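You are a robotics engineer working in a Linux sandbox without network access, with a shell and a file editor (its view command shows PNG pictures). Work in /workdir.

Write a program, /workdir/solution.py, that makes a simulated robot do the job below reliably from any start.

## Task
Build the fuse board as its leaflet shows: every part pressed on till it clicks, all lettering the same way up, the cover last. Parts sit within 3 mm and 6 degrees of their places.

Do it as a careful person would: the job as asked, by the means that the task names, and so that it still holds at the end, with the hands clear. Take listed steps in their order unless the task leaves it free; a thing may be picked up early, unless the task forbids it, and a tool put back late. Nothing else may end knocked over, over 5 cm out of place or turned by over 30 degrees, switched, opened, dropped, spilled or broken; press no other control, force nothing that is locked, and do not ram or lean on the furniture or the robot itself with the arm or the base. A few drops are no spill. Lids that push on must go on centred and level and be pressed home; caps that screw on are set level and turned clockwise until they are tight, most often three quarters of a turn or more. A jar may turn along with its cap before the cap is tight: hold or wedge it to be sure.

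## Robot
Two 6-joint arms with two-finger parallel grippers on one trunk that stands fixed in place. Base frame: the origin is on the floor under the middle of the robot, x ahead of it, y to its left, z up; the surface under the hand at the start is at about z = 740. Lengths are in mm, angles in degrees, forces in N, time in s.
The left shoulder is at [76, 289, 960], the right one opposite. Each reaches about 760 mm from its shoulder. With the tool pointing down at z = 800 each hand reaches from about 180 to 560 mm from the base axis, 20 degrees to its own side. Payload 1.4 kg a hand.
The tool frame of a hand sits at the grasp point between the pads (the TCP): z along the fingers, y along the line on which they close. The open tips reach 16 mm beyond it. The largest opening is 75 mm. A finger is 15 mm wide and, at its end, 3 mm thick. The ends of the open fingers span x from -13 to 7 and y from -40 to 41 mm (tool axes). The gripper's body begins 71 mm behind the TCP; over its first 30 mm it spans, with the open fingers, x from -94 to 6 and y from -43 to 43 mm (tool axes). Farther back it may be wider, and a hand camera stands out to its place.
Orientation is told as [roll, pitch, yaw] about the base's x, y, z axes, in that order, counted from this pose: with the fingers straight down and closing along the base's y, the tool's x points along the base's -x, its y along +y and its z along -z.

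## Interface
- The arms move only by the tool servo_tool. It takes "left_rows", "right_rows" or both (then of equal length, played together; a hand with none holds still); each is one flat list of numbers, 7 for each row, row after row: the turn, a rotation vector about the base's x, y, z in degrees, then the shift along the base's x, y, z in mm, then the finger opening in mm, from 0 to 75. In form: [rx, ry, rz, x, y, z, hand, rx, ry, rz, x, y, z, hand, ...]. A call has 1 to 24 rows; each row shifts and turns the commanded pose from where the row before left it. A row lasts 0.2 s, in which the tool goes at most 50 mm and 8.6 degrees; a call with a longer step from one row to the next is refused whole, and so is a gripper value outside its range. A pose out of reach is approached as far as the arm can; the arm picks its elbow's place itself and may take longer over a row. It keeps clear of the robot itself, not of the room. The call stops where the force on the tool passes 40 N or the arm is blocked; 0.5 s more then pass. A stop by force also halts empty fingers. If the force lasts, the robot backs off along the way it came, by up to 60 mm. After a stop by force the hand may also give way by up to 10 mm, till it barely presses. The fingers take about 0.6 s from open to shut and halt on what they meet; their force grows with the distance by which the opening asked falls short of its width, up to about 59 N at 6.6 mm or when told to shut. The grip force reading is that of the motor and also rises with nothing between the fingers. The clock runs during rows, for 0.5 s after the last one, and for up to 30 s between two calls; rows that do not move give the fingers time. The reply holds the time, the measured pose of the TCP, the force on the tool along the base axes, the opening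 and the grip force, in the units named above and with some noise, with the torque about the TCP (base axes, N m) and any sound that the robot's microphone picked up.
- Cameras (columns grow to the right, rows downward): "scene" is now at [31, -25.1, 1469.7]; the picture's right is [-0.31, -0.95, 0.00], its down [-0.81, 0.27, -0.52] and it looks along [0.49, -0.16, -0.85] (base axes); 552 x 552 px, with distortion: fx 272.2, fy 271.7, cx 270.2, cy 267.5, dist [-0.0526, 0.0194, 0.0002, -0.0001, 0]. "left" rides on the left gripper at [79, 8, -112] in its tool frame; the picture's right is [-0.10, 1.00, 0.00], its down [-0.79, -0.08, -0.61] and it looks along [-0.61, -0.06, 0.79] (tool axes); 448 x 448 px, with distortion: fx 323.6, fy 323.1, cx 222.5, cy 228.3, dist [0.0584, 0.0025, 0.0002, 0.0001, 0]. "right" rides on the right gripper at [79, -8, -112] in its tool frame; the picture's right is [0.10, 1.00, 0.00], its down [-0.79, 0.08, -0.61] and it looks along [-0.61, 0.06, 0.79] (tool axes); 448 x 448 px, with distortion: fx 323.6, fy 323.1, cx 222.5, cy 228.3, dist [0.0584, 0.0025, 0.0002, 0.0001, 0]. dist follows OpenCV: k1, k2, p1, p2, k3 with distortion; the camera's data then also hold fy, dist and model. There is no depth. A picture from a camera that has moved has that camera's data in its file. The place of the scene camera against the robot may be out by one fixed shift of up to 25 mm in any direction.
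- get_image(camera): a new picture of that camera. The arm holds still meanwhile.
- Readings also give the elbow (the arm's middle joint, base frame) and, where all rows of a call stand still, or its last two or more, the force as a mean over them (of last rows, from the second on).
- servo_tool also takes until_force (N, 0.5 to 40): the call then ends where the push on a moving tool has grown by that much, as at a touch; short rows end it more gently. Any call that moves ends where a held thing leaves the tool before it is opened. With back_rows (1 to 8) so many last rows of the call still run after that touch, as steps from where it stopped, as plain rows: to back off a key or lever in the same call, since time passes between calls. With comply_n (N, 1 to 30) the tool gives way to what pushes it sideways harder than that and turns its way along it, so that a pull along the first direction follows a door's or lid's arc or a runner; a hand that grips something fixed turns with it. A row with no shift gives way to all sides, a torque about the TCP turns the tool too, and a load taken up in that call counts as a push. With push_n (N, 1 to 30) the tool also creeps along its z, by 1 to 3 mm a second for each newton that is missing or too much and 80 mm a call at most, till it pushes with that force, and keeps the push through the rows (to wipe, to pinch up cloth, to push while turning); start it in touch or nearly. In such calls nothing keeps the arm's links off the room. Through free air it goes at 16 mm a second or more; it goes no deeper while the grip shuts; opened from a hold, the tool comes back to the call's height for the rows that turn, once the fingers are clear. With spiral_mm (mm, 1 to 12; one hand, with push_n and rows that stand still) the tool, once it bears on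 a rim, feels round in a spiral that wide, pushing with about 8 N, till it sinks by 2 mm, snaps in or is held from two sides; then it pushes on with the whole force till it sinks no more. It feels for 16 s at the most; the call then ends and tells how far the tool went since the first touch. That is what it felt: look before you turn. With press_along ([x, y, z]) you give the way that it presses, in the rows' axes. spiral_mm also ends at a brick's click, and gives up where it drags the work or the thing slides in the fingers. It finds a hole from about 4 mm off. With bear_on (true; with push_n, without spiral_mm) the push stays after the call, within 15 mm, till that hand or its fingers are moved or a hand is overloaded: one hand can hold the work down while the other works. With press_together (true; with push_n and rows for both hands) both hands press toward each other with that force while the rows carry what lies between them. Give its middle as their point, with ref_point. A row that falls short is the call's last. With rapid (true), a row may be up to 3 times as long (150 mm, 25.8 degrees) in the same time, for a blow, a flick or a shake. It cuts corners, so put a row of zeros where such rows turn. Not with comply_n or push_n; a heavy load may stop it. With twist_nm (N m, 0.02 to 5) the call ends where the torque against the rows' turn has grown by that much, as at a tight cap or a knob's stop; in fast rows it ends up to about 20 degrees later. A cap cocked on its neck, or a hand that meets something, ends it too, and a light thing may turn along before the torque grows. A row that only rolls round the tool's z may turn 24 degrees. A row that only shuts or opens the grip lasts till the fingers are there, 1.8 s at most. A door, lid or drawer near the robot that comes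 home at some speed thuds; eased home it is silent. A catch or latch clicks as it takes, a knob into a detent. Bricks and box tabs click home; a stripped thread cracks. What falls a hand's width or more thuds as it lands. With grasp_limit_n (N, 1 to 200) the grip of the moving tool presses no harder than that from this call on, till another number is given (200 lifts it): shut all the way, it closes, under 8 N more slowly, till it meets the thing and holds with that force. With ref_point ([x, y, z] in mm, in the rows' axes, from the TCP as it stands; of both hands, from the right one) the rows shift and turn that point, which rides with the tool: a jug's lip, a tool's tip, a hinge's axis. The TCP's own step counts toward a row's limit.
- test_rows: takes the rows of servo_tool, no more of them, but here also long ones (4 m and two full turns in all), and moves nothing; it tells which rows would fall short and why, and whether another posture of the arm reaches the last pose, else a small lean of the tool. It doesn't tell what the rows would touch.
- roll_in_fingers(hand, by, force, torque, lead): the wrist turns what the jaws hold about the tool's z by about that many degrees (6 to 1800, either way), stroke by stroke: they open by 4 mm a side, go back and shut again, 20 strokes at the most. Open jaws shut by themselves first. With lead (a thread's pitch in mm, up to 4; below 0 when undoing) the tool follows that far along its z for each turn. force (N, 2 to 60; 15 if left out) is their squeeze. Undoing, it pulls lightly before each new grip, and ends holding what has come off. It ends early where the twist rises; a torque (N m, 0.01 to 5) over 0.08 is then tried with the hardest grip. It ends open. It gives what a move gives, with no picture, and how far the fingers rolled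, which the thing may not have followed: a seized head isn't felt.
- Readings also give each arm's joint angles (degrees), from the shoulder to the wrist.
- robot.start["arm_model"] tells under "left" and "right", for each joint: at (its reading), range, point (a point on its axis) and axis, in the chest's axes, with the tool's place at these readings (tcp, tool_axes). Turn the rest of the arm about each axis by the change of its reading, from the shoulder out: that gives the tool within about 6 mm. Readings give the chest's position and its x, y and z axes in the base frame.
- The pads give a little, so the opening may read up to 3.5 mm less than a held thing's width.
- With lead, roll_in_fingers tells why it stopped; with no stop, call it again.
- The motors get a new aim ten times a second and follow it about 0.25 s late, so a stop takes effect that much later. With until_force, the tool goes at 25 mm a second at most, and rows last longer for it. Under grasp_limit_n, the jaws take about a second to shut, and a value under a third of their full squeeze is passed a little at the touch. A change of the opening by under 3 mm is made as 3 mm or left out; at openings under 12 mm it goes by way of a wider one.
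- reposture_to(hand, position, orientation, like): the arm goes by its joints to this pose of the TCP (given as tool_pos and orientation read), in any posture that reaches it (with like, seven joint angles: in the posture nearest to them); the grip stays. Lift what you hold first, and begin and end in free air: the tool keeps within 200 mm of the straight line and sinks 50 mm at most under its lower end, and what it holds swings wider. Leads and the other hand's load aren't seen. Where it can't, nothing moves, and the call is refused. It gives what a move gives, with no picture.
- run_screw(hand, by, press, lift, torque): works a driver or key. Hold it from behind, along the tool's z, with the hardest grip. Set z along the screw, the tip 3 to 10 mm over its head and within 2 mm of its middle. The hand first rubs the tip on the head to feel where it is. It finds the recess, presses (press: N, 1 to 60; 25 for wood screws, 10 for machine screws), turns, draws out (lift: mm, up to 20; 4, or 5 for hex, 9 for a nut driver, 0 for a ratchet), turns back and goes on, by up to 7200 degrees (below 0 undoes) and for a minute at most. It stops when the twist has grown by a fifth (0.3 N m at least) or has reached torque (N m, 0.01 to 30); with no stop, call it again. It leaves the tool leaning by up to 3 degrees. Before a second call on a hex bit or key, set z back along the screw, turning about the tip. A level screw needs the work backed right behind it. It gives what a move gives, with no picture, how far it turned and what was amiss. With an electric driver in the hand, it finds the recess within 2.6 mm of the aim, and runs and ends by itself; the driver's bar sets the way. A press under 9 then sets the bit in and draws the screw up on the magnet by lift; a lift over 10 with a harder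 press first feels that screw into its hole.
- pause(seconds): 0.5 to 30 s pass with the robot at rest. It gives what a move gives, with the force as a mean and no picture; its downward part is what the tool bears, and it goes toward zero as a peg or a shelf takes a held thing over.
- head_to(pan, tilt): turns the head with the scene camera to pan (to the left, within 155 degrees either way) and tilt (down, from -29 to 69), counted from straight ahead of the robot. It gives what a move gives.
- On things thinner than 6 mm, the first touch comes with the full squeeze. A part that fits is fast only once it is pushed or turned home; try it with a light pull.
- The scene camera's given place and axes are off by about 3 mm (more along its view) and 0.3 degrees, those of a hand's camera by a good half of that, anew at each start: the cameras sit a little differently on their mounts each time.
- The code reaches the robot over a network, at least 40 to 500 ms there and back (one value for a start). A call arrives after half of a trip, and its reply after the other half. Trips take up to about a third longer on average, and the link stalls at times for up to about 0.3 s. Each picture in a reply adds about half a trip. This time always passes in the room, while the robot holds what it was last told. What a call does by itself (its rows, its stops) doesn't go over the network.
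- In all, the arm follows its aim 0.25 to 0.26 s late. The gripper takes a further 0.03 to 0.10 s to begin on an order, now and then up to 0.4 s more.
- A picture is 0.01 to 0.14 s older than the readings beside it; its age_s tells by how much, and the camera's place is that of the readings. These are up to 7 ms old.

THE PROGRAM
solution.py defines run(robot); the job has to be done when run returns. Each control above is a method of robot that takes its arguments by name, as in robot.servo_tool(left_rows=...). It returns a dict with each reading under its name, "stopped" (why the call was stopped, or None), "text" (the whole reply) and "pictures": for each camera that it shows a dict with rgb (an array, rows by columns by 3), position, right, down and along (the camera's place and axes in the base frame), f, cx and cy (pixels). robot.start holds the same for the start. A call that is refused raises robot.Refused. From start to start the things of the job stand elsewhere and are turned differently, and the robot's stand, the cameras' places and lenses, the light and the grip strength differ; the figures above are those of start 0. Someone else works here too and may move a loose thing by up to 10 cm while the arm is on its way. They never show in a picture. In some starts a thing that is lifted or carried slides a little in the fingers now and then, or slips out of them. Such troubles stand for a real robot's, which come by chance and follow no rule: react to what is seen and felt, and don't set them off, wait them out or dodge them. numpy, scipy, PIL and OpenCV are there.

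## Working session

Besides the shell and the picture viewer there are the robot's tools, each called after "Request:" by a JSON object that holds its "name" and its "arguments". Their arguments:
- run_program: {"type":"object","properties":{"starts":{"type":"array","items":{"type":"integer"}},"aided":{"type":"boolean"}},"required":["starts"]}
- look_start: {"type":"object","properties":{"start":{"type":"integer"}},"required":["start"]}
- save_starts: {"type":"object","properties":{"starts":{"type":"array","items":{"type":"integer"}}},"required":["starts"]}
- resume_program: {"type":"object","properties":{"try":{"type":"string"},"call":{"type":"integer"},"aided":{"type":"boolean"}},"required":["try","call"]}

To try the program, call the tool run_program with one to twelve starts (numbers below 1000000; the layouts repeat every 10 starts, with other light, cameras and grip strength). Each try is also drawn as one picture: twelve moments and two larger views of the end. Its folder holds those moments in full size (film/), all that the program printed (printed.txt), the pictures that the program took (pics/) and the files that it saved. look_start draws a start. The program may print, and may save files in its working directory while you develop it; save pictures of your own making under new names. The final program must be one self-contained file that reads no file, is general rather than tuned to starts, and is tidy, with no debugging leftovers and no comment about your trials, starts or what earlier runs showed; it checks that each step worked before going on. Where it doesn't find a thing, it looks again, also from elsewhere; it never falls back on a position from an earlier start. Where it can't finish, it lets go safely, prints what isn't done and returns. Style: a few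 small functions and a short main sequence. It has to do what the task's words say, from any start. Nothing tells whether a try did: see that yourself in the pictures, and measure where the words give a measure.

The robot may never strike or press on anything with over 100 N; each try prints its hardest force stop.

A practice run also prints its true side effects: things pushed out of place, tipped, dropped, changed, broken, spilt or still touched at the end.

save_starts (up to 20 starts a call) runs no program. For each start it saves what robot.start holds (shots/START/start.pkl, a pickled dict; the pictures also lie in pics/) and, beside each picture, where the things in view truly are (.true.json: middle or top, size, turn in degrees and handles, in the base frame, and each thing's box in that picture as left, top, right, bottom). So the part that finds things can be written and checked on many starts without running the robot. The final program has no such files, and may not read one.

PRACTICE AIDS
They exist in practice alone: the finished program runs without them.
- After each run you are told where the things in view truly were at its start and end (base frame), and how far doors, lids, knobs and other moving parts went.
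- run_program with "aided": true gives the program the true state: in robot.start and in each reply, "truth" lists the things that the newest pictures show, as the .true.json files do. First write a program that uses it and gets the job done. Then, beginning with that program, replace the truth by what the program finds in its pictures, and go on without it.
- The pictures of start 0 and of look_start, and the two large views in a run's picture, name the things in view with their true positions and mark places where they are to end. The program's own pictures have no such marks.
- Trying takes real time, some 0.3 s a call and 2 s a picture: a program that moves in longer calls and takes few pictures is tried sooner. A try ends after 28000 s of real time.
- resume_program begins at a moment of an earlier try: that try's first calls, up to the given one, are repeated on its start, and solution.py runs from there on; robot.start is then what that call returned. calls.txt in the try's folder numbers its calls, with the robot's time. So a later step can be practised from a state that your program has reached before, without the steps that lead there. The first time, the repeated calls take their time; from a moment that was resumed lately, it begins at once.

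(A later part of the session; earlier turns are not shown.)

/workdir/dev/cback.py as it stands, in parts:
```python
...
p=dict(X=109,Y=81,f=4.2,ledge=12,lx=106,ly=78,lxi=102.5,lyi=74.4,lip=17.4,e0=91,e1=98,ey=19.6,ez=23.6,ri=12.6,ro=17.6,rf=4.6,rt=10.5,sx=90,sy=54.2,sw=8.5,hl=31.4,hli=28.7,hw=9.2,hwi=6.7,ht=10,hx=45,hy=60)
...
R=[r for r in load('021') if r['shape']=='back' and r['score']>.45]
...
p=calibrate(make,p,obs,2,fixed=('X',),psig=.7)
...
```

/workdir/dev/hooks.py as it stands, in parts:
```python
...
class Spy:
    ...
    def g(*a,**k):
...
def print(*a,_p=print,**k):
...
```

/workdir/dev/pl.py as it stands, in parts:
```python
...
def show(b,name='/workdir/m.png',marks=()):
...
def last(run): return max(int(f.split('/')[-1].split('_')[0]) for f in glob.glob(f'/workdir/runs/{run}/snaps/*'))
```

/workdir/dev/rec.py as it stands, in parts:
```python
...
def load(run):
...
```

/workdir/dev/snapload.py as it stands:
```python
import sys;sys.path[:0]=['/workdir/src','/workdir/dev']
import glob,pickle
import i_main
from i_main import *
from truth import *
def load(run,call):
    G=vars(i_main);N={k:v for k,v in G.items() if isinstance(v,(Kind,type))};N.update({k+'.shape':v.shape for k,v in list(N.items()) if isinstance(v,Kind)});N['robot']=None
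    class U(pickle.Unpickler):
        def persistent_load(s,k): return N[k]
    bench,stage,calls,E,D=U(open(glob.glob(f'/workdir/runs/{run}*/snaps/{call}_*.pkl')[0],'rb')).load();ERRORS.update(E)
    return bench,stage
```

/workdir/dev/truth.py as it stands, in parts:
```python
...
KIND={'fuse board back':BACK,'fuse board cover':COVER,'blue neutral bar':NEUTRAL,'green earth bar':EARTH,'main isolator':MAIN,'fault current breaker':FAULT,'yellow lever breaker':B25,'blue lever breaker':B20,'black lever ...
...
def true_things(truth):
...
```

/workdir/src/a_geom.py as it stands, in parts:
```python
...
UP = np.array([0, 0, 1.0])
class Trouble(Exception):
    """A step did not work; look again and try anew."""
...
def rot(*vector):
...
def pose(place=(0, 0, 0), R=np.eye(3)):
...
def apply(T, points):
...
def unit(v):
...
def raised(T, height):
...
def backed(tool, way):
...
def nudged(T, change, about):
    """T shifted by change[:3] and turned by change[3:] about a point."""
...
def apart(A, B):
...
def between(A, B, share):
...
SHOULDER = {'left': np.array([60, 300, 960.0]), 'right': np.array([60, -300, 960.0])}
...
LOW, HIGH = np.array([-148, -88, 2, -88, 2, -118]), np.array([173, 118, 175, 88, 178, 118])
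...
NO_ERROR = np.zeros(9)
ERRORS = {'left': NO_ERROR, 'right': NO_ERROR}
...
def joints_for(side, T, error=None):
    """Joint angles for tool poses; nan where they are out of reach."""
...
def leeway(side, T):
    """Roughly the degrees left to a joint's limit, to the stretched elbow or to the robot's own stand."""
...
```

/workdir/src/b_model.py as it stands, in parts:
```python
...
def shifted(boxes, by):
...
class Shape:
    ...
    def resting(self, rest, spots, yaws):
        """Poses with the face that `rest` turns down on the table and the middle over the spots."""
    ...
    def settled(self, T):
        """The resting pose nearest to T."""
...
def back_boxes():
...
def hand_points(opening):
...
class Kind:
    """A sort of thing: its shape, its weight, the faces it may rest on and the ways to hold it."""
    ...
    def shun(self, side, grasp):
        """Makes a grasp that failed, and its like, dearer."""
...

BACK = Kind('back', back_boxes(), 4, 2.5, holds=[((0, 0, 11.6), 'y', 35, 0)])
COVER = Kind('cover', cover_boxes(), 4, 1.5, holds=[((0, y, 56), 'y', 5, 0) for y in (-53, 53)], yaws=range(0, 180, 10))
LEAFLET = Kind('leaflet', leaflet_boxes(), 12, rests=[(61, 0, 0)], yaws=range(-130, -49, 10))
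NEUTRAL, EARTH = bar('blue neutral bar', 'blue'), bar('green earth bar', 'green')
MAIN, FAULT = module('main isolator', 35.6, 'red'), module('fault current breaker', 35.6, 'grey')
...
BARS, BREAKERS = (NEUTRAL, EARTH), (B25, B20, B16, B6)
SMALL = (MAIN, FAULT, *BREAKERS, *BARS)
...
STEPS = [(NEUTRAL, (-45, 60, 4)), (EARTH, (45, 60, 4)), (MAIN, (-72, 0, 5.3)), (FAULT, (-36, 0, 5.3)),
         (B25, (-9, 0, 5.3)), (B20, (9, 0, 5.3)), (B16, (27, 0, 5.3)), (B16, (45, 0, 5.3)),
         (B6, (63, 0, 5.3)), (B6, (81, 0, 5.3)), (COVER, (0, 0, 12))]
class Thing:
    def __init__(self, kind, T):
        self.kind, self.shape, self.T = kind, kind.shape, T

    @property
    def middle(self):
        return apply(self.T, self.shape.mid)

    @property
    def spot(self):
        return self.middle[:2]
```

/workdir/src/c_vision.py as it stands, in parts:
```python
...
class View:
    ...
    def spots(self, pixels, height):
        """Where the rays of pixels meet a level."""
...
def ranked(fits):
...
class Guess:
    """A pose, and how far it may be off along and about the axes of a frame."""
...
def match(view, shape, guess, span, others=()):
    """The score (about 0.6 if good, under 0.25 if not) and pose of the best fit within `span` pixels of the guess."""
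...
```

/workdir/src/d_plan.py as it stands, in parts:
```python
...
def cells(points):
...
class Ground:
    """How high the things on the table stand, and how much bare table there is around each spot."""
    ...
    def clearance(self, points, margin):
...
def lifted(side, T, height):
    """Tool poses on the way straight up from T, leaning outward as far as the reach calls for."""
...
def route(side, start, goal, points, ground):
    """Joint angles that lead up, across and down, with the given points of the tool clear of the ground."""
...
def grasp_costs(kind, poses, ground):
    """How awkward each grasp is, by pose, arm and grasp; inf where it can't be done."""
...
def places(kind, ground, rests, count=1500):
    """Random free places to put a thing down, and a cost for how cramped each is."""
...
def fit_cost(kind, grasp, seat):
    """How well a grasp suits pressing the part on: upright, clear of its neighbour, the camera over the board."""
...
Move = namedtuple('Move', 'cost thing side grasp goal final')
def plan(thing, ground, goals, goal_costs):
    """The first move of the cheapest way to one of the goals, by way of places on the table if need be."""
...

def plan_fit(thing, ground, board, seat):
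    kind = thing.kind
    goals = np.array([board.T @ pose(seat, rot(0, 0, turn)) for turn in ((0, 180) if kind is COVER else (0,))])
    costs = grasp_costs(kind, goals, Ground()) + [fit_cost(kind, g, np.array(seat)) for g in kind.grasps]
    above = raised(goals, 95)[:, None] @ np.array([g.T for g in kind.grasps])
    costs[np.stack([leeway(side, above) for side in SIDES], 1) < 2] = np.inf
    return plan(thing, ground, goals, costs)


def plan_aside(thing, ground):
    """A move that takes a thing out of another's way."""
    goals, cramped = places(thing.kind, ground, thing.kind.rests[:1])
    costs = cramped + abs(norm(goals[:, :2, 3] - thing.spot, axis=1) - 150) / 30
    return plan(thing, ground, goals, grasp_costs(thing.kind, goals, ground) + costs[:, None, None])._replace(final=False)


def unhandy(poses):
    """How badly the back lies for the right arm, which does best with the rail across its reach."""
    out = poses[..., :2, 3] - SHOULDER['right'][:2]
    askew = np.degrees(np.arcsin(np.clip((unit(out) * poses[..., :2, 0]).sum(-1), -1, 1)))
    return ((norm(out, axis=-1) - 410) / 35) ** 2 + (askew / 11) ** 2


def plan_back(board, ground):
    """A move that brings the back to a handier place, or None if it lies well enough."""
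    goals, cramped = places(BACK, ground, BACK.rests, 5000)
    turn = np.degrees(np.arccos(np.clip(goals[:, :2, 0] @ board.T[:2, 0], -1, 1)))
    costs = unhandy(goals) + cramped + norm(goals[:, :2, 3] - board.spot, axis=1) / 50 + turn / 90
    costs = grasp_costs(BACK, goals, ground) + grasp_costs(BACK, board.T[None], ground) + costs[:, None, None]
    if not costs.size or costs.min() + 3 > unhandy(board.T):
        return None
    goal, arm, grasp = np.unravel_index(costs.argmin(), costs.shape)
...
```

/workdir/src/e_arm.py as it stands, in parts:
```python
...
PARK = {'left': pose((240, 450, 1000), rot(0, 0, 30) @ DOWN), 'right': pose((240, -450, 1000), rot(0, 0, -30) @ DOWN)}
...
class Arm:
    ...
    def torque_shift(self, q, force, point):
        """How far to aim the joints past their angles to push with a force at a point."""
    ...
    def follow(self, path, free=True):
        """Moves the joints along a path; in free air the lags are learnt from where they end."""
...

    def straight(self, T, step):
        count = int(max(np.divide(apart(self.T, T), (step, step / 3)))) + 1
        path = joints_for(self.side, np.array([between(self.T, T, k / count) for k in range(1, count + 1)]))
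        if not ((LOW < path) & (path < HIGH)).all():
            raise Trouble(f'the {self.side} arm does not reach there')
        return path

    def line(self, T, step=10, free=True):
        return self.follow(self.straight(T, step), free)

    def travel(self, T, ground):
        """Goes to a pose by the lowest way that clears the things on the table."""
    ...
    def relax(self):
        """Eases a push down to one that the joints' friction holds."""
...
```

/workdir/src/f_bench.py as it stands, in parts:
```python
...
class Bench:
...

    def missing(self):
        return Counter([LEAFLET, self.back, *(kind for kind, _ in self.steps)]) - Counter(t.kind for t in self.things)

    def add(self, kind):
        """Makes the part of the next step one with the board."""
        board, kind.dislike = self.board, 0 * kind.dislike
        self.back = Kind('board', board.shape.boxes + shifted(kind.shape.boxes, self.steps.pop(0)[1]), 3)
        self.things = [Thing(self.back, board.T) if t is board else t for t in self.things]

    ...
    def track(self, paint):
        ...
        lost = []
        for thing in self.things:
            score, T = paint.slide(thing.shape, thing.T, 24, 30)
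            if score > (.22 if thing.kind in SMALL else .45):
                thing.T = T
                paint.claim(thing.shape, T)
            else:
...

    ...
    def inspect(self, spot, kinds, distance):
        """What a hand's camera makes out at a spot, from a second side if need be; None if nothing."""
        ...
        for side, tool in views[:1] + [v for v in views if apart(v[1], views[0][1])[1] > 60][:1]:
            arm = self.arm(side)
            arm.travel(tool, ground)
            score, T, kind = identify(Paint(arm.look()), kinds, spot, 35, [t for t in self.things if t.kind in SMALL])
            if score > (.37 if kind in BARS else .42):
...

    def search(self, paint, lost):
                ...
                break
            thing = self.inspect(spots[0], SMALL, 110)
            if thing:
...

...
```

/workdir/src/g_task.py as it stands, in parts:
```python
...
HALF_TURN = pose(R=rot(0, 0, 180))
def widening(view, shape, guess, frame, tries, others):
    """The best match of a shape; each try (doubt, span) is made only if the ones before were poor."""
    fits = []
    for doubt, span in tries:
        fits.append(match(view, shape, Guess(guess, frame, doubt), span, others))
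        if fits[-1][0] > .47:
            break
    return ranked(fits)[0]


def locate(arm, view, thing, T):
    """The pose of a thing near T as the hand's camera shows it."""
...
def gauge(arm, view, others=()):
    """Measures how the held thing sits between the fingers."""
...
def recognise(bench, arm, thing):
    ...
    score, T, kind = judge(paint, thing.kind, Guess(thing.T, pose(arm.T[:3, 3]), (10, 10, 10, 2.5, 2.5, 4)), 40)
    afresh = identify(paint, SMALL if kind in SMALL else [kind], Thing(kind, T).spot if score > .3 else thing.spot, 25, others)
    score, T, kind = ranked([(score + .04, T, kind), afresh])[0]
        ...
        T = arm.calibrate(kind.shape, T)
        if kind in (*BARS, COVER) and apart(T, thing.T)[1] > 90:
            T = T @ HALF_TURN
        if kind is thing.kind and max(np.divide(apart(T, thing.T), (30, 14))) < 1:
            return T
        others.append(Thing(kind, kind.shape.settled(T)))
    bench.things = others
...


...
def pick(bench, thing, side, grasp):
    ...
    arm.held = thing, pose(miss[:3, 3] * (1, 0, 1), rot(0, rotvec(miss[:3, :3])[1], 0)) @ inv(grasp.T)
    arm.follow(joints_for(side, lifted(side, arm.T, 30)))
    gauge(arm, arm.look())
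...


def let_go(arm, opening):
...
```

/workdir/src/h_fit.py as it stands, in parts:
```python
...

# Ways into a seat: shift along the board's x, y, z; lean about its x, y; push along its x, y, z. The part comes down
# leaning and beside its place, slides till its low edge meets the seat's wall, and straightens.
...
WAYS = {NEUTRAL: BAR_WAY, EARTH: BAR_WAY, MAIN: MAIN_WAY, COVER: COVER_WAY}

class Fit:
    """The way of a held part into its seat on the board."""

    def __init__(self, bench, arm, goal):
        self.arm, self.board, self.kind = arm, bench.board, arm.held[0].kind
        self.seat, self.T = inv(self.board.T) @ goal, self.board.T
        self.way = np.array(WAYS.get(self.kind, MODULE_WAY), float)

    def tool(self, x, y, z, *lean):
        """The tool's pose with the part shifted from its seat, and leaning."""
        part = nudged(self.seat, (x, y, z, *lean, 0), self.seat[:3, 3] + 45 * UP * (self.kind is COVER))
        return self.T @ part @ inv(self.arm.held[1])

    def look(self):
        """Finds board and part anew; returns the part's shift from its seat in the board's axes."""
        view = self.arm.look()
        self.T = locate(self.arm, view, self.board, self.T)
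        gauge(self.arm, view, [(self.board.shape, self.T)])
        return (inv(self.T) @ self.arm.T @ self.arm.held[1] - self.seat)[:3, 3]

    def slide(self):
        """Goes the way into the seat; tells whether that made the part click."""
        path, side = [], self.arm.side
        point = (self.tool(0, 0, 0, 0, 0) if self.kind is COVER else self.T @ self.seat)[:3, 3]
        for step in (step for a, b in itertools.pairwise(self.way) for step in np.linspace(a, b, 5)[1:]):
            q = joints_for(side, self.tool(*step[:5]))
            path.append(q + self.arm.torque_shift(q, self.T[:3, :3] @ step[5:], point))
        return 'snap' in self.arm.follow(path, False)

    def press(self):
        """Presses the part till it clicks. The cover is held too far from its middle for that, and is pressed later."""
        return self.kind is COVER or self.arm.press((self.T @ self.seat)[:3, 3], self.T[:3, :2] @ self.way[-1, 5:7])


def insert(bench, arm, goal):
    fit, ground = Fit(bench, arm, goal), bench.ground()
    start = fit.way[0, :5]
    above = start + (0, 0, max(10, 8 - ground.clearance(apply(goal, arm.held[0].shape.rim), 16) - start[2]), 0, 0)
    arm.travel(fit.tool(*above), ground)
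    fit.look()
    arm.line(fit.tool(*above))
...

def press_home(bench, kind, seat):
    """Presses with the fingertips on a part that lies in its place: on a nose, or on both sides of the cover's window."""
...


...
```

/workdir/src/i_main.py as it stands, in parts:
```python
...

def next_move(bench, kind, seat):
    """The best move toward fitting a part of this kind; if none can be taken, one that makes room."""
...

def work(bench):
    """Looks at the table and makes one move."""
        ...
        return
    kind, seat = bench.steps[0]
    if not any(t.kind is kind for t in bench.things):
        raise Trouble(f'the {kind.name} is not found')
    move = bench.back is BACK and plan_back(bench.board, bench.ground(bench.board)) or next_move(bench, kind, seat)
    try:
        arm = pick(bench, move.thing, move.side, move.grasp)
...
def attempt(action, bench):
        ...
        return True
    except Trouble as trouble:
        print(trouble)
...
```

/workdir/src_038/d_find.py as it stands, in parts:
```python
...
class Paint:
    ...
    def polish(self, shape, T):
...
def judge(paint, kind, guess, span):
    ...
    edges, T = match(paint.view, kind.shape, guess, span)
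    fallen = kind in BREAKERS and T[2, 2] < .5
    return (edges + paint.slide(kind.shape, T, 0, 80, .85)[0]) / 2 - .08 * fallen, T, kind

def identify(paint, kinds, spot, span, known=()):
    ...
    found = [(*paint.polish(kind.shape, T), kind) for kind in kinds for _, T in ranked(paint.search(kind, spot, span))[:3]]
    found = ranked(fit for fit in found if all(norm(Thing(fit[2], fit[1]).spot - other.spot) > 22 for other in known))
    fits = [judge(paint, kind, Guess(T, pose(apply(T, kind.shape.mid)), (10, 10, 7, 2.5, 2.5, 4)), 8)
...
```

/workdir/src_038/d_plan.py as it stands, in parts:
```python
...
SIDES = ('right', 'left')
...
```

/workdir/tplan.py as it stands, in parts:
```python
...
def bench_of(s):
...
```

```bash
cd /workdir; cp -r src src_039; python3 - <<'E'
import re
def sub(f,a,b):
    s=open('src/'+f).read();assert s.count(a)==1,(f,a,s.count(a));open('src/'+f,'w').write(s.replace(a,b))
# ways
s=open('src/h_fit.py').read()
i,j=s.index('# Ways into'),s.index('WAYS = ')
s=s[:i]+'''# Ways into a seat: shift along, turn about and push along the board's x, y, z. The part comes down leaning and
# beside its place, slides till its low edge meets the seat's wall, and straightens.
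BAR_WAY = [(-2.5, 2.5, 13, 15, 4, 0, 0, 0, 0), (-2.5, 2.5, 6, 15, 4, 0, 0, 0, -1), (.6, -.3, 5, 15, 4, 0, 1, -1.2, -1),
           (.6, -.3, 4, 14, 3, 2, 1, -1.2, -1.2), (.6, -.3, 3, 12, 2, -2, 1, -1.2, -1.4),
           (.5, -.4, 1.5, 3, 0, 0, .6, -1, -2), (0, 0, 1.5, 0, 0, 0, 0, 0, -4)]
HOOK = [(0, -3, 3.5, 5, 1, 0, -.5, 0, -1), (0, .5, 3.5, 5, 1, 0, -.7, 1.3, -1), (0, .3, 1.5, 0, .5, 0, -.7, 1.2, -2),
        (0, 0, 1.5, 0, 0, 0, -.7, 0, -5)]
MAIN_WAY = [(3, -2.5, 24, 5, 0, 0, 0, 0, 0), (3, -2.5, 10, 5, 1, 0, 0, 0, 0), *HOOK]
MODULE_WAY = [(6, 0, 24, 0, 1.5, 0, 0, 0, 0), (0, 0, 23, 0, 1.5, 0, -.5, 0, 0), (0, -3, 10, 5, 1.5, 0, -.5, 0, 0), *HOOK]
COVER_WAY = [(2, -3, 31, 5, 1.5, 0, 0, 0, 0), (2, -3, 16, 5, 1.5, 0, 0, 0, -.5), (-.6, .6, 15, 5, 1.5, 0, -1.5, 1.5, -1),
             (-.5, .5, 11, 0, 0, 0, -1, 1, -2), (0, 0, 1.5, 0, 0, 0, 0, 0, -4)]
'''+s[j:]
i,j=s.index('class Fit'),s.index('def press_home')
s=s[:i]+'''class Fit:
    """The way of a held part into its seat on the board."""

    def __init__(self, bench, arm, goal):
        self.arm, self.board, self.kind = arm, bench.board, arm.held[0].kind
        self.seat, self.T = inv(self.board.T) @ goal, self.board.T
        self.way = np.array(WAYS.get(self.kind, MODULE_WAY), float)

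    def tool(self, change):
        """The tool's pose with the part shifted from its seat, and leaning."""
        return self.T @ nudged(self.seat, change, self.seat[:3, 3] + 45 * UP * (self.kind is COVER)) @ inv(self.arm.held[1])

    def look(self):
        """Finds board and part anew; returns the part's shift from its seat in the board's axes."""
        view = self.arm.look()
        self.T = locate(self.arm, view, self.board, self.T)
        self.board.T = self.board.shape.settled(self.T)
        gauge(self.arm, view, [(self.board.shape, self.T)])
        return (inv(self.T) @ self.arm.T @ self.arm.held[1] - self.seat)[:3, 3]

    def slide(self):
        """Goes the way into the seat; tells whether that made the part click."""
        steps = np.vstack([np.linspace(a, b, 5)[1:] for a, b in itertools.pairwise(self.way)])
        point = (self.tool(np.zeros(6)) if self.kind is COVER else self.T @ self.seat)[:3, 3]
        path = self.arm.joints([self.tool(step[:6]) for step in steps])
        pushes = [self.arm.torque_shift(q, self.T[:3, :3] @ step[6:], point) for q, step in zip(path, steps)]
        return 'snap' in self.arm.follow(path + pushes, False)

    def press(self):
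        """Presses the part till it clicks. The cover is held too far from its middle for that, and is pressed later."""
        return self.kind is COVER or self.arm.press((self.T @ self.seat)[:3, 3], self.T[:3, :2] @ self.way[-1, 6:8])


def insert(bench, arm, goal):
    fit, ground = Fit(bench, arm, goal), bench.ground()
    start, above = fit.way[0, :6], fit.way[0, :6].copy()
    above[2] = max(start[2] + 10, 8 - ground.clearance(apply(goal, arm.held[0].shape.rim), 16))
    arm.travel(fit.tool(above), ground)
    fit.look()
    arm.line(fit.tool(above))
    for slack in (0, .3, .6, .9):
        arm.line(fit.tool(start))
        fit.look()
        if fit.slide() or (abs(fit.look()) < np.add((3.5, 2.5, 4.2), slack)).all() and fit.press():
            bench.add(fit.kind)
            let_go(arm, arm.width + (7 if fit.kind in BARS else 12))
            return
        arm.relax()
        arm.line(raised(arm.T, start[2] - 5), 5, False)
    raise Trouble(f'the {fit.kind.name} does not click')


'''+s[j:]
open('src/h_fit.py','w').write(s)
sub('e_arm.py','''    def straight(self, T, step):
        count = int(max(np.divide(apart(self.T, T), (step, step / 3)))) + 1
        path = joints_for(self.side, np.array([between(self.T, T, k / count) for k in range(1, count + 1)]))
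        if not ((LOW < path) & (path < HIGH)).all():
            raise Trouble(f'the {self.side} arm does not reach there')
        return path

    def line(self, T, step=10, free=True):
        return self.follow(self.straight(T, step), free)
''','''    def joints(self, tools):
        path = joints_for(self.side, np.array(tools))
        if not ((LOW < path) & (path < HIGH)).all():
            raise Trouble(f'the {self.side} arm does not reach there')
        return path

    def line(self, T, step=10, free=True):
        count = int(max(np.divide(apart(self.T, T), (step, step / 3)))) + 1
        return self.follow(self.joints([between(self.T, T, k / count) for k in range(1, count + 1)]), free)
''')
sub('g_task.py',"arm.follow(joints_for(side, lifted(side, arm.T, 30)))","arm.follow(arm.joints(lifted(side, arm.T, 30)))")
sub('g_task.py','''each try (doubt, span) is made only if the ones before were poor."""
    fits = []
    for doubt, span in tries:
        fits.append(match(view, shape, Guess(guess, frame, doubt), span, others))
        if fits[-1][0] > .47:
            break
    return ranked(fits)[0]''','''a wider try (doubt, span) is made if the first is poor, and kept if clearly better."""
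    score, T = match(view, shape, Guess(guess, frame, tries[0][0]), tries[0][1], others)
    wider = match(view, shape, Guess(guess, frame, tries[1][0]), tries[1][1], others) if score < .47 else (0, T)
    return wider if wider[0] > score + .05 else (score, T)''')
sub('g_task.py','''        if kind in (*BARS, COVER) and apart(T, thing.T)[1] > 90:
            T = T @ HALF_TURN
        if kind is thing.kind and max(np.divide(apart(T, thing.T), (30, 14))) < 1:
            return T
''','''        for U in (T, T @ HALF_TURN)[:1 + (kind in (*BARS, COVER))]:
            if kind is thing.kind and max(np.divide(apart(U, thing.T), (30, 14))) < 1:
                return U
''')
sub('g_task.py',"SMALL if kind in SMALL else [kind], Thing","bench.wanted if kind in SMALL else [kind], Thing")
sub('d_find.py','''    fallen = kind in BREAKERS and T[2, 2] < .5
    return (edges + paint.slide(kind.shape, T, 0, 80, .85)[0]) / 2 - .08 * fallen, T, kind''',
'''    height = (Thing(kind, T).middle - Thing(kind, kind.shape.settled(T)).middle)[2]
    odd = (height / 50) ** 2 * (kind in SMALL) + .08 * (kind in BREAKERS and T[2, 2] < .5)
    return (edges + paint.slide(kind.shape, T, 0, 80, .85)[0]) / 2 - odd, T, kind''')
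sub('d_find.py',"if all(norm(Thing(fit[2], fit[1]).spot - other.spot) > 22 for other in known))","if not any(other.covers(Thing(fit[2], fit[1]).spot) for other in known))")
sub('b_model.py','''        return self.middle[:2]
''','''        return self.middle[:2]

    def covers(self, spot):
        """Whether the middle of another thing on the table can't be at a spot."""
        point = apply(inv(self.T), np.r_[spot, self.middle[2]])
        return norm(spot - self.spot) < 22 or (abs(point - self.shape.mid) < np.ptp(self.shape.bounds, axis=0) / 2 - 10).all()
''')
sub('f_bench.py',"kinds, spot, 35, [t for t in self.things if t.kind in SMALL])","kinds, spot, 35, [t for t in self.things if t.kind in SMALL or t.kind not in kinds])")
sub('f_bench.py',"self.inspect(spots[0], SMALL, 110)","self.inspect(spots[0], self.wanted, 110)")
sub('f_bench.py',"""            arm = self.arm(side)
            arm.travel(tool, ground)""","""            arm = self.arm(side)
            arm.opening = 75
            arm.travel(tool, ground)""")
sub('f_bench.py','''    def missing(self):
        return Counter([LEAFLET, self.back, *(kind for kind, _ in self.steps)]) - Counter(t.kind for t in self.things)
''','''    @property
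    def wanted(self):
        return [kind for kind in SMALL if kind in dict(self.steps)]

    def missing(self):
        return Counter([LEAFLET, self.back, *(kind for kind, _ in self.steps)]) - Counter(t.kind for t in self.things)
''')
sub('f_bench.py','''        self.back = Kind('board', board.shape.boxes + shifted(kind.shape.boxes, self.steps.pop(0)[1]), 3)
''','''        boxes = board.shape.boxes + shifted(kind.shape.boxes, self.steps.pop(0)[1])
        self.back = Kind('board', boxes, 3, board.kind.weight + kind.weight, holds=RAIL)
''')
sub('b_model.py',"BACK = Kind('back', back_boxes(), 4, 2.5, holds=[((0, 0, 11.6), 'y', 35, 0)])","RAIL = [((0, 0, 11.6), 'y', 35, 0)]\nBACK = Kind('back', back_boxes(), 4, 2.5, holds=RAIL)")
sub('f_bench.py','''            score, T = paint.slide(thing.shape, thing.T, 24, 30)
            if score > (.22''','''            score, T = paint.slide(thing.shape, thing.T, 24, 30)
            if thing.kind not in SMALL:
                score, T = ranked([(score + .015, T), paint.polish(thing.shape, T)])[0]
            if score > (.22''')
# planner
s=open('src/d_plan.py').read()
i,j=s.index('def plan_fit'),s.index('def unhandy')
s=s[:i]+'''def plan_fit(thing, ground, board, seat):
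    kind = thing.kind
    goals = np.array([board.T @ pose(seat, rot(0, 0, turn)) for turn in ((0, 180) if kind is COVER else (0,))])
    costs = grasp_costs(kind, goals, Ground()) + [fit_cost(kind, g, np.array(seat)) for g in kind.grasps]
    above = raised(goals, board.shape.bounds[1, 2] + 18 - seat[2])[:, None] @ np.array([g.T for g in kind.grasps])
    costs[np.stack([leeway(side, above) for side in SIDES], 1) < 2] = np.inf
    return plan(thing, ground, goals, costs)


def plan_aside(thing, ground, spot):
    """A move that takes a thing well away from a spot."""
    goals, cramped = places(thing.kind, ground, thing.kind.rests[:1])
    gaps = norm(apply(goals, thing.shape.rim)[..., :2] - spot, axis=-1).min(1, initial=220)
    costs = cramped + norm(goals[:, :2, 3] - thing.spot, axis=1) / 200 + (220 - gaps) / 8
    return plan(thing, ground, goals, grasp_costs(thing.kind, goals, ground) + costs[:, None, None])._replace(final=False)


'''+s[j:]
i=s.index('def plan_back')
s=s[:i]+'''def plan_back(board, ground, gain):
    """A move that brings the board to a place that is handier by `gain`; None if there is none."""
    kind = board.kind
    goals, cramped = places(kind, ground, kind.rests, 5000)
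    if not kind.grasps or not len(goals) or unhandy(board.T) < gain:
        return None
    turn = np.degrees(np.arccos(np.clip(goals[:, :2, 0] @ board.T[:2, 0], -1, 1)))
    costs = unhandy(goals) + cramped + norm(goals[:, :2, 3] - board.spot, axis=1) / 50 + turn / 90
    costs = grasp_costs(kind, goals, ground) + grasp_costs(kind, board.T[None], ground) + costs[:, None, None]
    goal, arm, grasp = np.unravel_index(costs.argmin(), costs.shape)
    if costs.min() + gain < unhandy(board.T):
        return Move(costs.min(), board, SIDES[arm], kind.grasps[grasp], goals[goal], False)
'''
open('src/d_plan.py','w').write(s)
s=open('src/i_main.py').read()
i,j=s.index('def next_move'),s.index('def work')
s=s[:i]+'''def cheapest(moves):
    return min((move for move in moves if np.isfinite(move.cost)), key=lambda move: move.cost, default=None)


def make_room(bench, part, seat):
    """A move that takes away something near a part that can't be taken; if one thing alone is in the way, that one."""
    near = [t for t in bench.things if t.kind in (*SMALL, COVER) and t is not part
            and norm(apply(t.T, t.shape.rim)[:, :2] - part.spot, axis=1).min() < 140]
    alone = [t for t in near if np.isfinite(plan_fit(part, bench.ground(part, t), bench.board, seat).cost)]
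    for things in (alone, near):
        move = cheapest(plan_aside(t, bench.ground(t), part.spot) for t in things)
        if move:
            return move


def next_move(bench, kind, seat):
    """The best move toward fitting a part of this kind."""
    board, parts = bench.board, [t for t in bench.things if t.kind is kind]
    if not parts:
        raise Trouble(f'the {kind.name} is not found')
    move = (plan_back(board, bench.ground(board), 3 if board.kind is BACK else 10)
            or cheapest(plan_fit(part, bench.ground(part), board, seat) for part in parts)
            or cheapest(filter(None, (make_room(bench, part, seat) for part in parts)))
            or plan_back(board, bench.ground(board), -10))
    if not move:
        raise Trouble(f'no way is found to take the {kind.name}')
    return move


'''+s[j:]
s=s.replace('''    kind, seat = bench.steps[0]
    if not any(t.kind is kind for t in bench.things):
        raise Trouble(f'the {kind.name} is not found')
    move = bench.back is BACK and plan_back(bench.board, bench.ground(bench.board)) or next_move(bench, kind, seat)
''','''    move = next_move(bench, *bench.steps[0])
''').replace("except Trouble as trouble:","except (Trouble, bench.robot.Refused) as trouble:")
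open('src/i_main.py','w').write(s)
E
cat > /tmp/a.py <<'E'
import sys;sys.path.insert(0,'/workdir/dev')
from pl import *
import time
run='039_start30';b,_=load(run,last(run))
b.board.T=b.board.shape.resting(np.eye(3),b.board.spot[None],[96])[0]
for n in range(5):
    t0=time.time();m=next_move(b,*b.steps[0]);print(m.thing.kind.name,m.side,m.grasp.axis,m.grasp.angle,m.goal[:3,3],m.final,'%.1f %.1fs'%(m.cost,time.time()-t0));m.thing.T=m.goal
    if m.final:break
E
python3 /tmp/a.py
```

```text
cover right y 0.0 [ 376.  -387.3  740. ] False 12.0 5.0s
cover right y 0.0 [ 376.  -387.3  740. ] False 11.8 4.9s
cover right y 0.0 [ 376.  -387.3  740. ] False 11.8 4.7s
cover right y 0.0 [ 376.  -387.3  740. ] False 11.8 4.7s
cover right y 0.0 [ 376.  -387.3  740. ] False 11.8 4.8s
```

```bash
cd /workdir; cat > /tmp/a.py <<'E'
import sys;sys.path[:0]=['/workdir','/workdir/dev']
from tplan import *
from pl import show
ims=[]
for s in range(10):
    b=bench_of(20+s);im=show(b);ims.append(cv2.resize(im[100:760,60:1060],None,fx=.48,fy=.48,interpolation=cv2.INTER_AREA))
ims+=[ims[0]*0]*2
cv2.imwrite('m.png',np.vstack([np.hstack(ims[k:k+3]) for k in range(0,12,3)]))
E
python3 /tmp/a.py
```

```text
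Traceback (most recent call last):
  File "/tmp/a.py", line 6, in <module>
    b=bench_of(20+s);im=show(b);ims.append(cv2.resize(im[100:760,60:1060],None,fx=.48,fy=.48,interpolation=cv2.INTER_AREA))
  File "/workdir/tplan.py", line 8, in bench_of
    v=view_of(e);v.T[:3,3]+=shifts[s];P=Paint(v)
  File "/workdir/dev/show.py", line 32, in view_of
    def view_of(e): return View(e['pic'],e.get('tool'),e.get('width',75))
                           ~~~~^^^^^^^^^^^^^^^^^^^^^^^^^^^^^^^^^^^^^^^^^^
TypeError: View.__init__() takes 2 positional arguments but 4 were given
```

View /workdir/m.png

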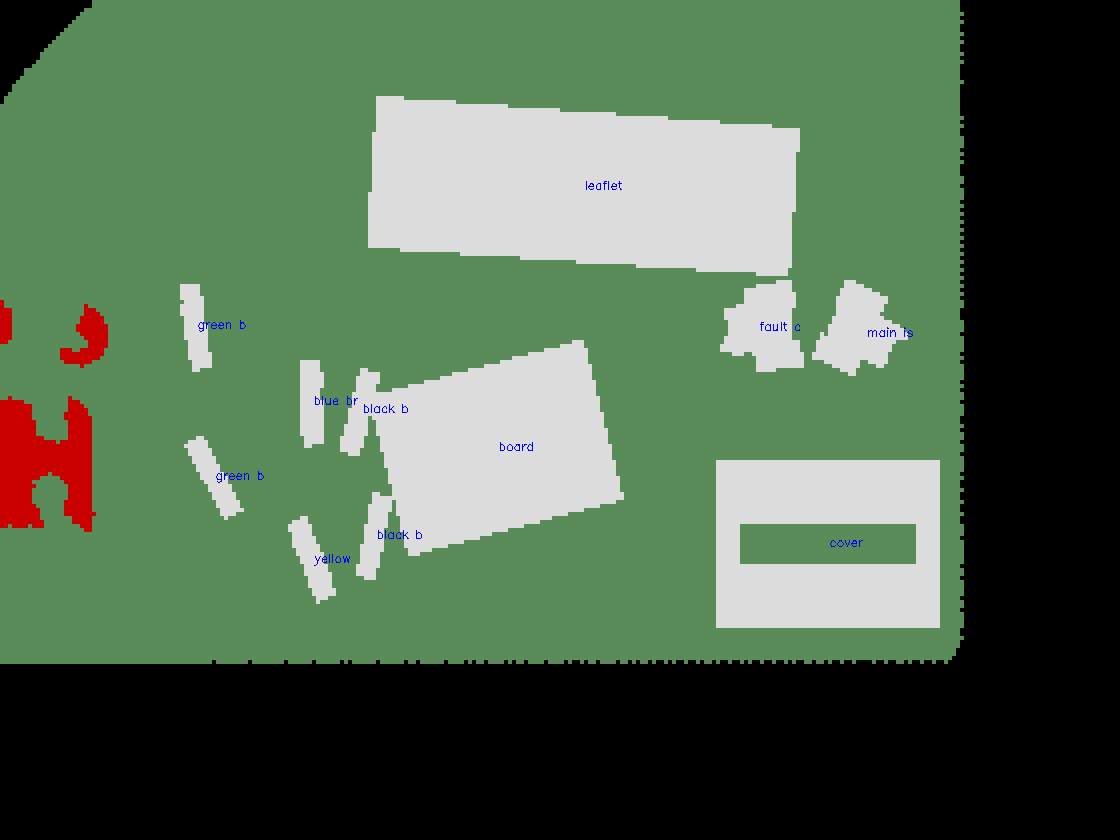

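```bash
cd /workdir; cat >> dev/pl.py <<'E'
def calls_of(run): return sorted(int(f.split('/')[-1].split('_')[0]) for f in glob.glob(f'/workdir/runs/{run}/snaps/*'))
def layout(s):
    """bench of layout s as first surveyed, with all things at their true start poses"""
    run='038_start3%d'%s;b,_=load(run,calls_of(run)[1]);R=pickle.load(open(f'/workdir/runs/{run}/rec.pkl','rb'))
    seen=[]
    for r in R[:14]:
        for o in r['truth']:
            if o['name'] in KIND and KIND[o['name']] is not LEAFLET:
                same=[p for p in seen if p['name']==o['name']]
                if len(same)<(2 if o['name'][:7] in('black l','green l') else 1) and all(norm(np.subtract(p['centre'],o['centre']))>20 for p in same): seen.append(o)
    b.things=[t for t in b.things if t.kind is LEAFLET]+true_things(seen);b.back=BACK;b.steps=list(STEPS)
    for k in ERRORS: ERRORS[k]=NO_ERROR
    return b
E
cat > /tmp/a.py <<'E'
import sys;sys.path[:0]=['/workdir/dev']
from pl import *
ims=[]
for s in range(10):
    b=layout(s);print(len(b.things),end=' ');im=show(b);ims.append(cv2.resize(im[100:760,60:1060],None,fx=.48,fy=.48,interpolation=cv2.INTER_AREA))
ims+=[ims[0]*0]*2
cv2.imwrite('m.png',np.vstack([np.hstack(ims[k:k+3]) for k in range(0,12,3)]))
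E
python3 /tmp/a.py
```

```text
13 13 13 13 13 13 13 13 13 13 
```

View /workdir/m.png

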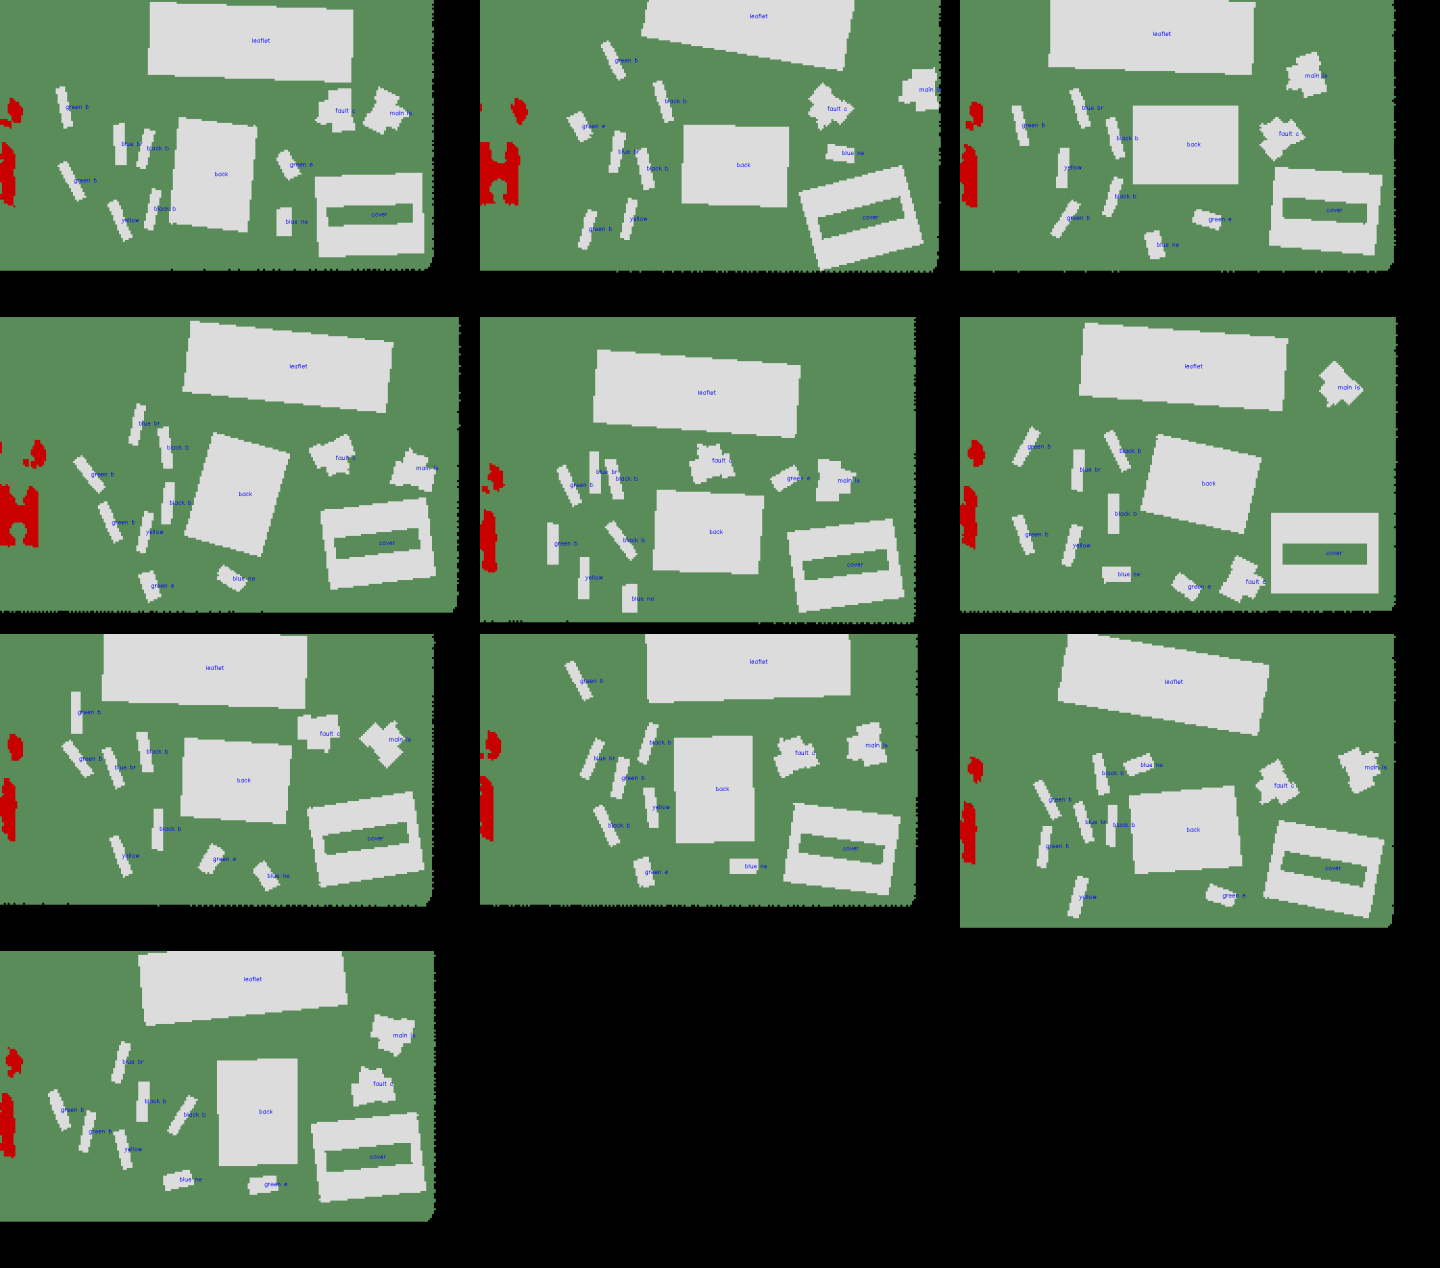

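```bash
cd /workdir; cat > tplan.py <<'E'
"""tplan.py first last [kinds]: geometry-only runs on varied layouts"""
import sys;sys.path[:0]=['/workdir/src','/workdir/dev']
import time
from pl import *
def varied(n):
    b=layout(n%10);rng=np.random.default_rng(n)
    if n<10: return b
    for t in b.things[::-1]:
        if t.kind in (LEAFLET,BACK): continue
        room=b.ground(t).room;d,a=(25,10) if t.kind is COVER else (20,25) if t.kind in BREAKERS else (30,180)
        for _ in range(200):
            U=nudged(t.T,np.r_[rng.uniform(-d,d,2),0,0,0,rng.uniform(-a,a)],t.middle)
            if room[cells(apply(U,t.shape.corners))].min()>14 and room[cells(apply(U,t.shape.points))].min()>14: t.T=U;break
    return b
def check(b,m):
    g=m.grasp;U=backed(m.thing.T@g.T,75)
    try:
        route(m.side,PARK[m.side],U,hand_points(g.opening),b.ground())
        if not m.final: route(m.side,lifted(m.side,m.thing.T@g.T,30)[-1],raised(m.goal@g.T,25),np.vstack([hand_points(0),apply(inv(g.T),m.thing.shape.rim)]),b.ground(m.thing))
        return True
    except Trouble as e: m.thing.kind.shun(m.side,g)
def simulate(n,stop=99,verbose=False):
    b=varied(n);out=[];total=0
    for k in (*SMALL,COVER,BACK): k.dislike=0*k.dislike
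    while b.steps and len(STEPS)-len(b.steps)<stop:
        kind,seat=b.steps[0];line='';ok=False
        for i in range(12):
            try: m=next_move(b,kind,seat)
            except Trouble as e: line+=' NONE';break
            g=m.grasp;t=m.thing;lean=lambda T:np.degrees(np.arccos(-(T@g.T)[2,2].clip(-1,1)))
            good=check(b,m);total+=1
            line+=' [%s%s %s%+.0f c%.0f%s]'%('' if t.kind is kind else t.kind.name[:5]+' ',m.side[0],g.axis,g.angle,m.cost,'' if good else ' NOROUTE')
            if good:
                t.T=m.goal
                if m.final: ok=True;break
        ts=[t] if ok else [t for t in b.things if t.kind is kind]
        if not ok or i>3 or verbose: out.append('   %s %s %s%s'%(kind.name[:8],ts[0].spot.round(),'' if ok else 'FAIL',line[:230]))
        b.things.remove(ts[0]);b.add(kind)
    return '%d: %d moves\n'%(n,total)+''.join(o+'\n' for o in out)
if __name__=='__main__':
    from multiprocessing import Pool
    ns=range(int(sys.argv[1]),int(sys.argv[2])) if ',' not in sys.argv[1] else [int(a) for a in sys.argv[1].split(',') if a]
    with Pool(2) as p:
        R=p.starmap(simulate,[(n,int(sys.argv[3]) if len(sys.argv)>3 else 99,len(sys.argv)>4) for n in ns],1)
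    print(''.join(r for r in R if r.count('\n')>1),'moves',[int(r.split()[1]) for r in R],'fails',sum('FAIL' in r for r in R),'of',len(R))
E
export OMP_NUM_THREADS=1 OPENBLAS_NUM_THREADS=1; time timeout 570 python3 tplan.py 0 30 4
```

```text
4: 14 moves
   blue neu [405. -80.]  [back r y+0 c7] [black r y+15 c2] [l z-15 c31] [r x+45 c19] [r x+8 c5]
10: 20 moves
   green ea [ 490. -234.] FAIL [cover r y+0 c13] [fault r y+112 c14] [fault r y+45 c5] [board r y+0 c2] [board r y+0 c2] [board r y+0 c2] [board r y+0 c2] [board r y+0 c2] [board r y+0 c2] [board r y+0 c2] [board r y+0 c2] [board r y+0 c2]
18: 14 moves
   blue neu [476. -71.]  [r z+22 c40] [r x+45 c30] [back r y+0 c1] [r x+30 c12] [r x-8 c3]
20: 20 moves
   main iso [ 597. -490.] FAIL [fault r y+60 c6] [board r y+0 c4] [board r y+0 c3] [board r y+0 c3] [board r y+0 c3] [board r y+0 c3] [board r y+0 c3] [board r y+0 c3] [board r y+0 c3] [board r y+0 c3] [board r y+0 c3] [board r y+0 c3]
25: 22 moves
   main iso [ 692. -458.] FAIL [board r y+0 c2] [board r y+0 c2] [board r y+0 c2] [board r y+0 c2] [board r y+0 c2] [board r y+0 c2] [board r y+0 c2] [board r y+0 c2] [board r y+0 c2] [board r y+0 c2] [board r y+0 c2] [board r y+0 c2]
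 moves [12, 11, 13, 11, 14, 12, 10, 12, 10, 12, 20, 12, 11, 13, 10, 12, 10, 12, 14, 12, 20, 11, 12, 13, 11, 22, 12, 10, 11, 12] fails 3 of 30
real	6m52.644s
user	11m58.292s
sys	0m47.073s
```

```bash
cd /workdir; cat > /tmp/a.py <<'E'
import sys;sys.path[:0]=['/workdir','/workdir/dev']
from tplan import *
ims=[]
for n,kind in ((10,EARTH),(20,MAIN),(25,MAIN)):
    b=varied(n);t=[t for t in b.things if t.kind is kind][0];print(n,t.middle,'y',t.T[:3,1],'z',t.T[:3,2],'out',unit(t.spot-SHOULDER['right'][:2]),norm(t.spot-SHOULDER['right'][:2]))
    c0=grasp_costs(kind,t.T[None],Ground())[0]
    C={u.kind.name[:5]:grasp_costs(kind,t.T[None],Ground([u]))[0] for u in b.things if u is not t and norm(u.spot-t.spot)<300}
    for a,i in list(zip(*np.nonzero(np.isfinite(c0))))[::3 if n==10 else 1][:12]:
        g=kind.grasps[i];T=t.T@g.T
        print(' ',SIDES[a][0],g.axis,g.angle,'x',T[:3,0],'%.1f'%c0[a,i],{k:'%.0f'%v[a,i] for k,v in C.items() if v[a,i]>c0[a,i]})
    ims.append(cv2.resize(show(b)[100:760,60:1060],None,fx=.48,fy=.48,interpolation=cv2.INTER_AREA))
cv2.imwrite('m.png',np.hstack(ims))
E
python3 /tmp/a.py
```

```text
10 [ 490.  -233.8  746. ] y [0. 0. 1.] z [-0.6 -0.8  0. ] out [1.  0.2] 435.10425605422944
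  r x 37.5 x [-0.4 -0.5 -0.8] 2.2 {'cover': 'inf'}
  r x 60.0 x [-0.6 -0.7 -0.5] 0.7 {'back': '7', 'cover': '7'}
  r x 82.5 x [-0.6 -0.8 -0.1] 0.0 {'back': '6'}
  r x 37.5 x [-0.4 -0.5 -0.8] 3.2 {'cover': 'inf'}
  r x 60.0 x [-0.6 -0.7 -0.5] 1.7 {'cover': '8'}
  r x 82.5 x [-0.6 -0.8 -0.1] 1.0 {'back': '7'}
  r z -52.5 x [-0.5  0.4 -0.8] 3.3 {'back': 'inf'}
  r z -30.0 x [-0.7  0.6 -0.5] 1.7 {'back': '8'}
  r z -7.5 x [-0.8  0.6 -0.1] 1.0 {'back': '7'}
  l z -52.5 x [-0.5  0.4 -0.8] 3.7 {'back': 'inf'}
20 [ 597.4 -490.5  757.8] y [-0.4 -0.9  0. ] z [ 0.9 -0.4  0. ] out [ 0.9 -0.3] 570.1922956599964
25 [ 691.6 -458.3  757.8] y [ 0.4 -0.9  0. ] z [0.9 0.4 0. ] out [ 1.  -0.2] 651.1455632442803
  r z 142.5 x [-0.2  0.6 -0.8] 6.0 {}
```

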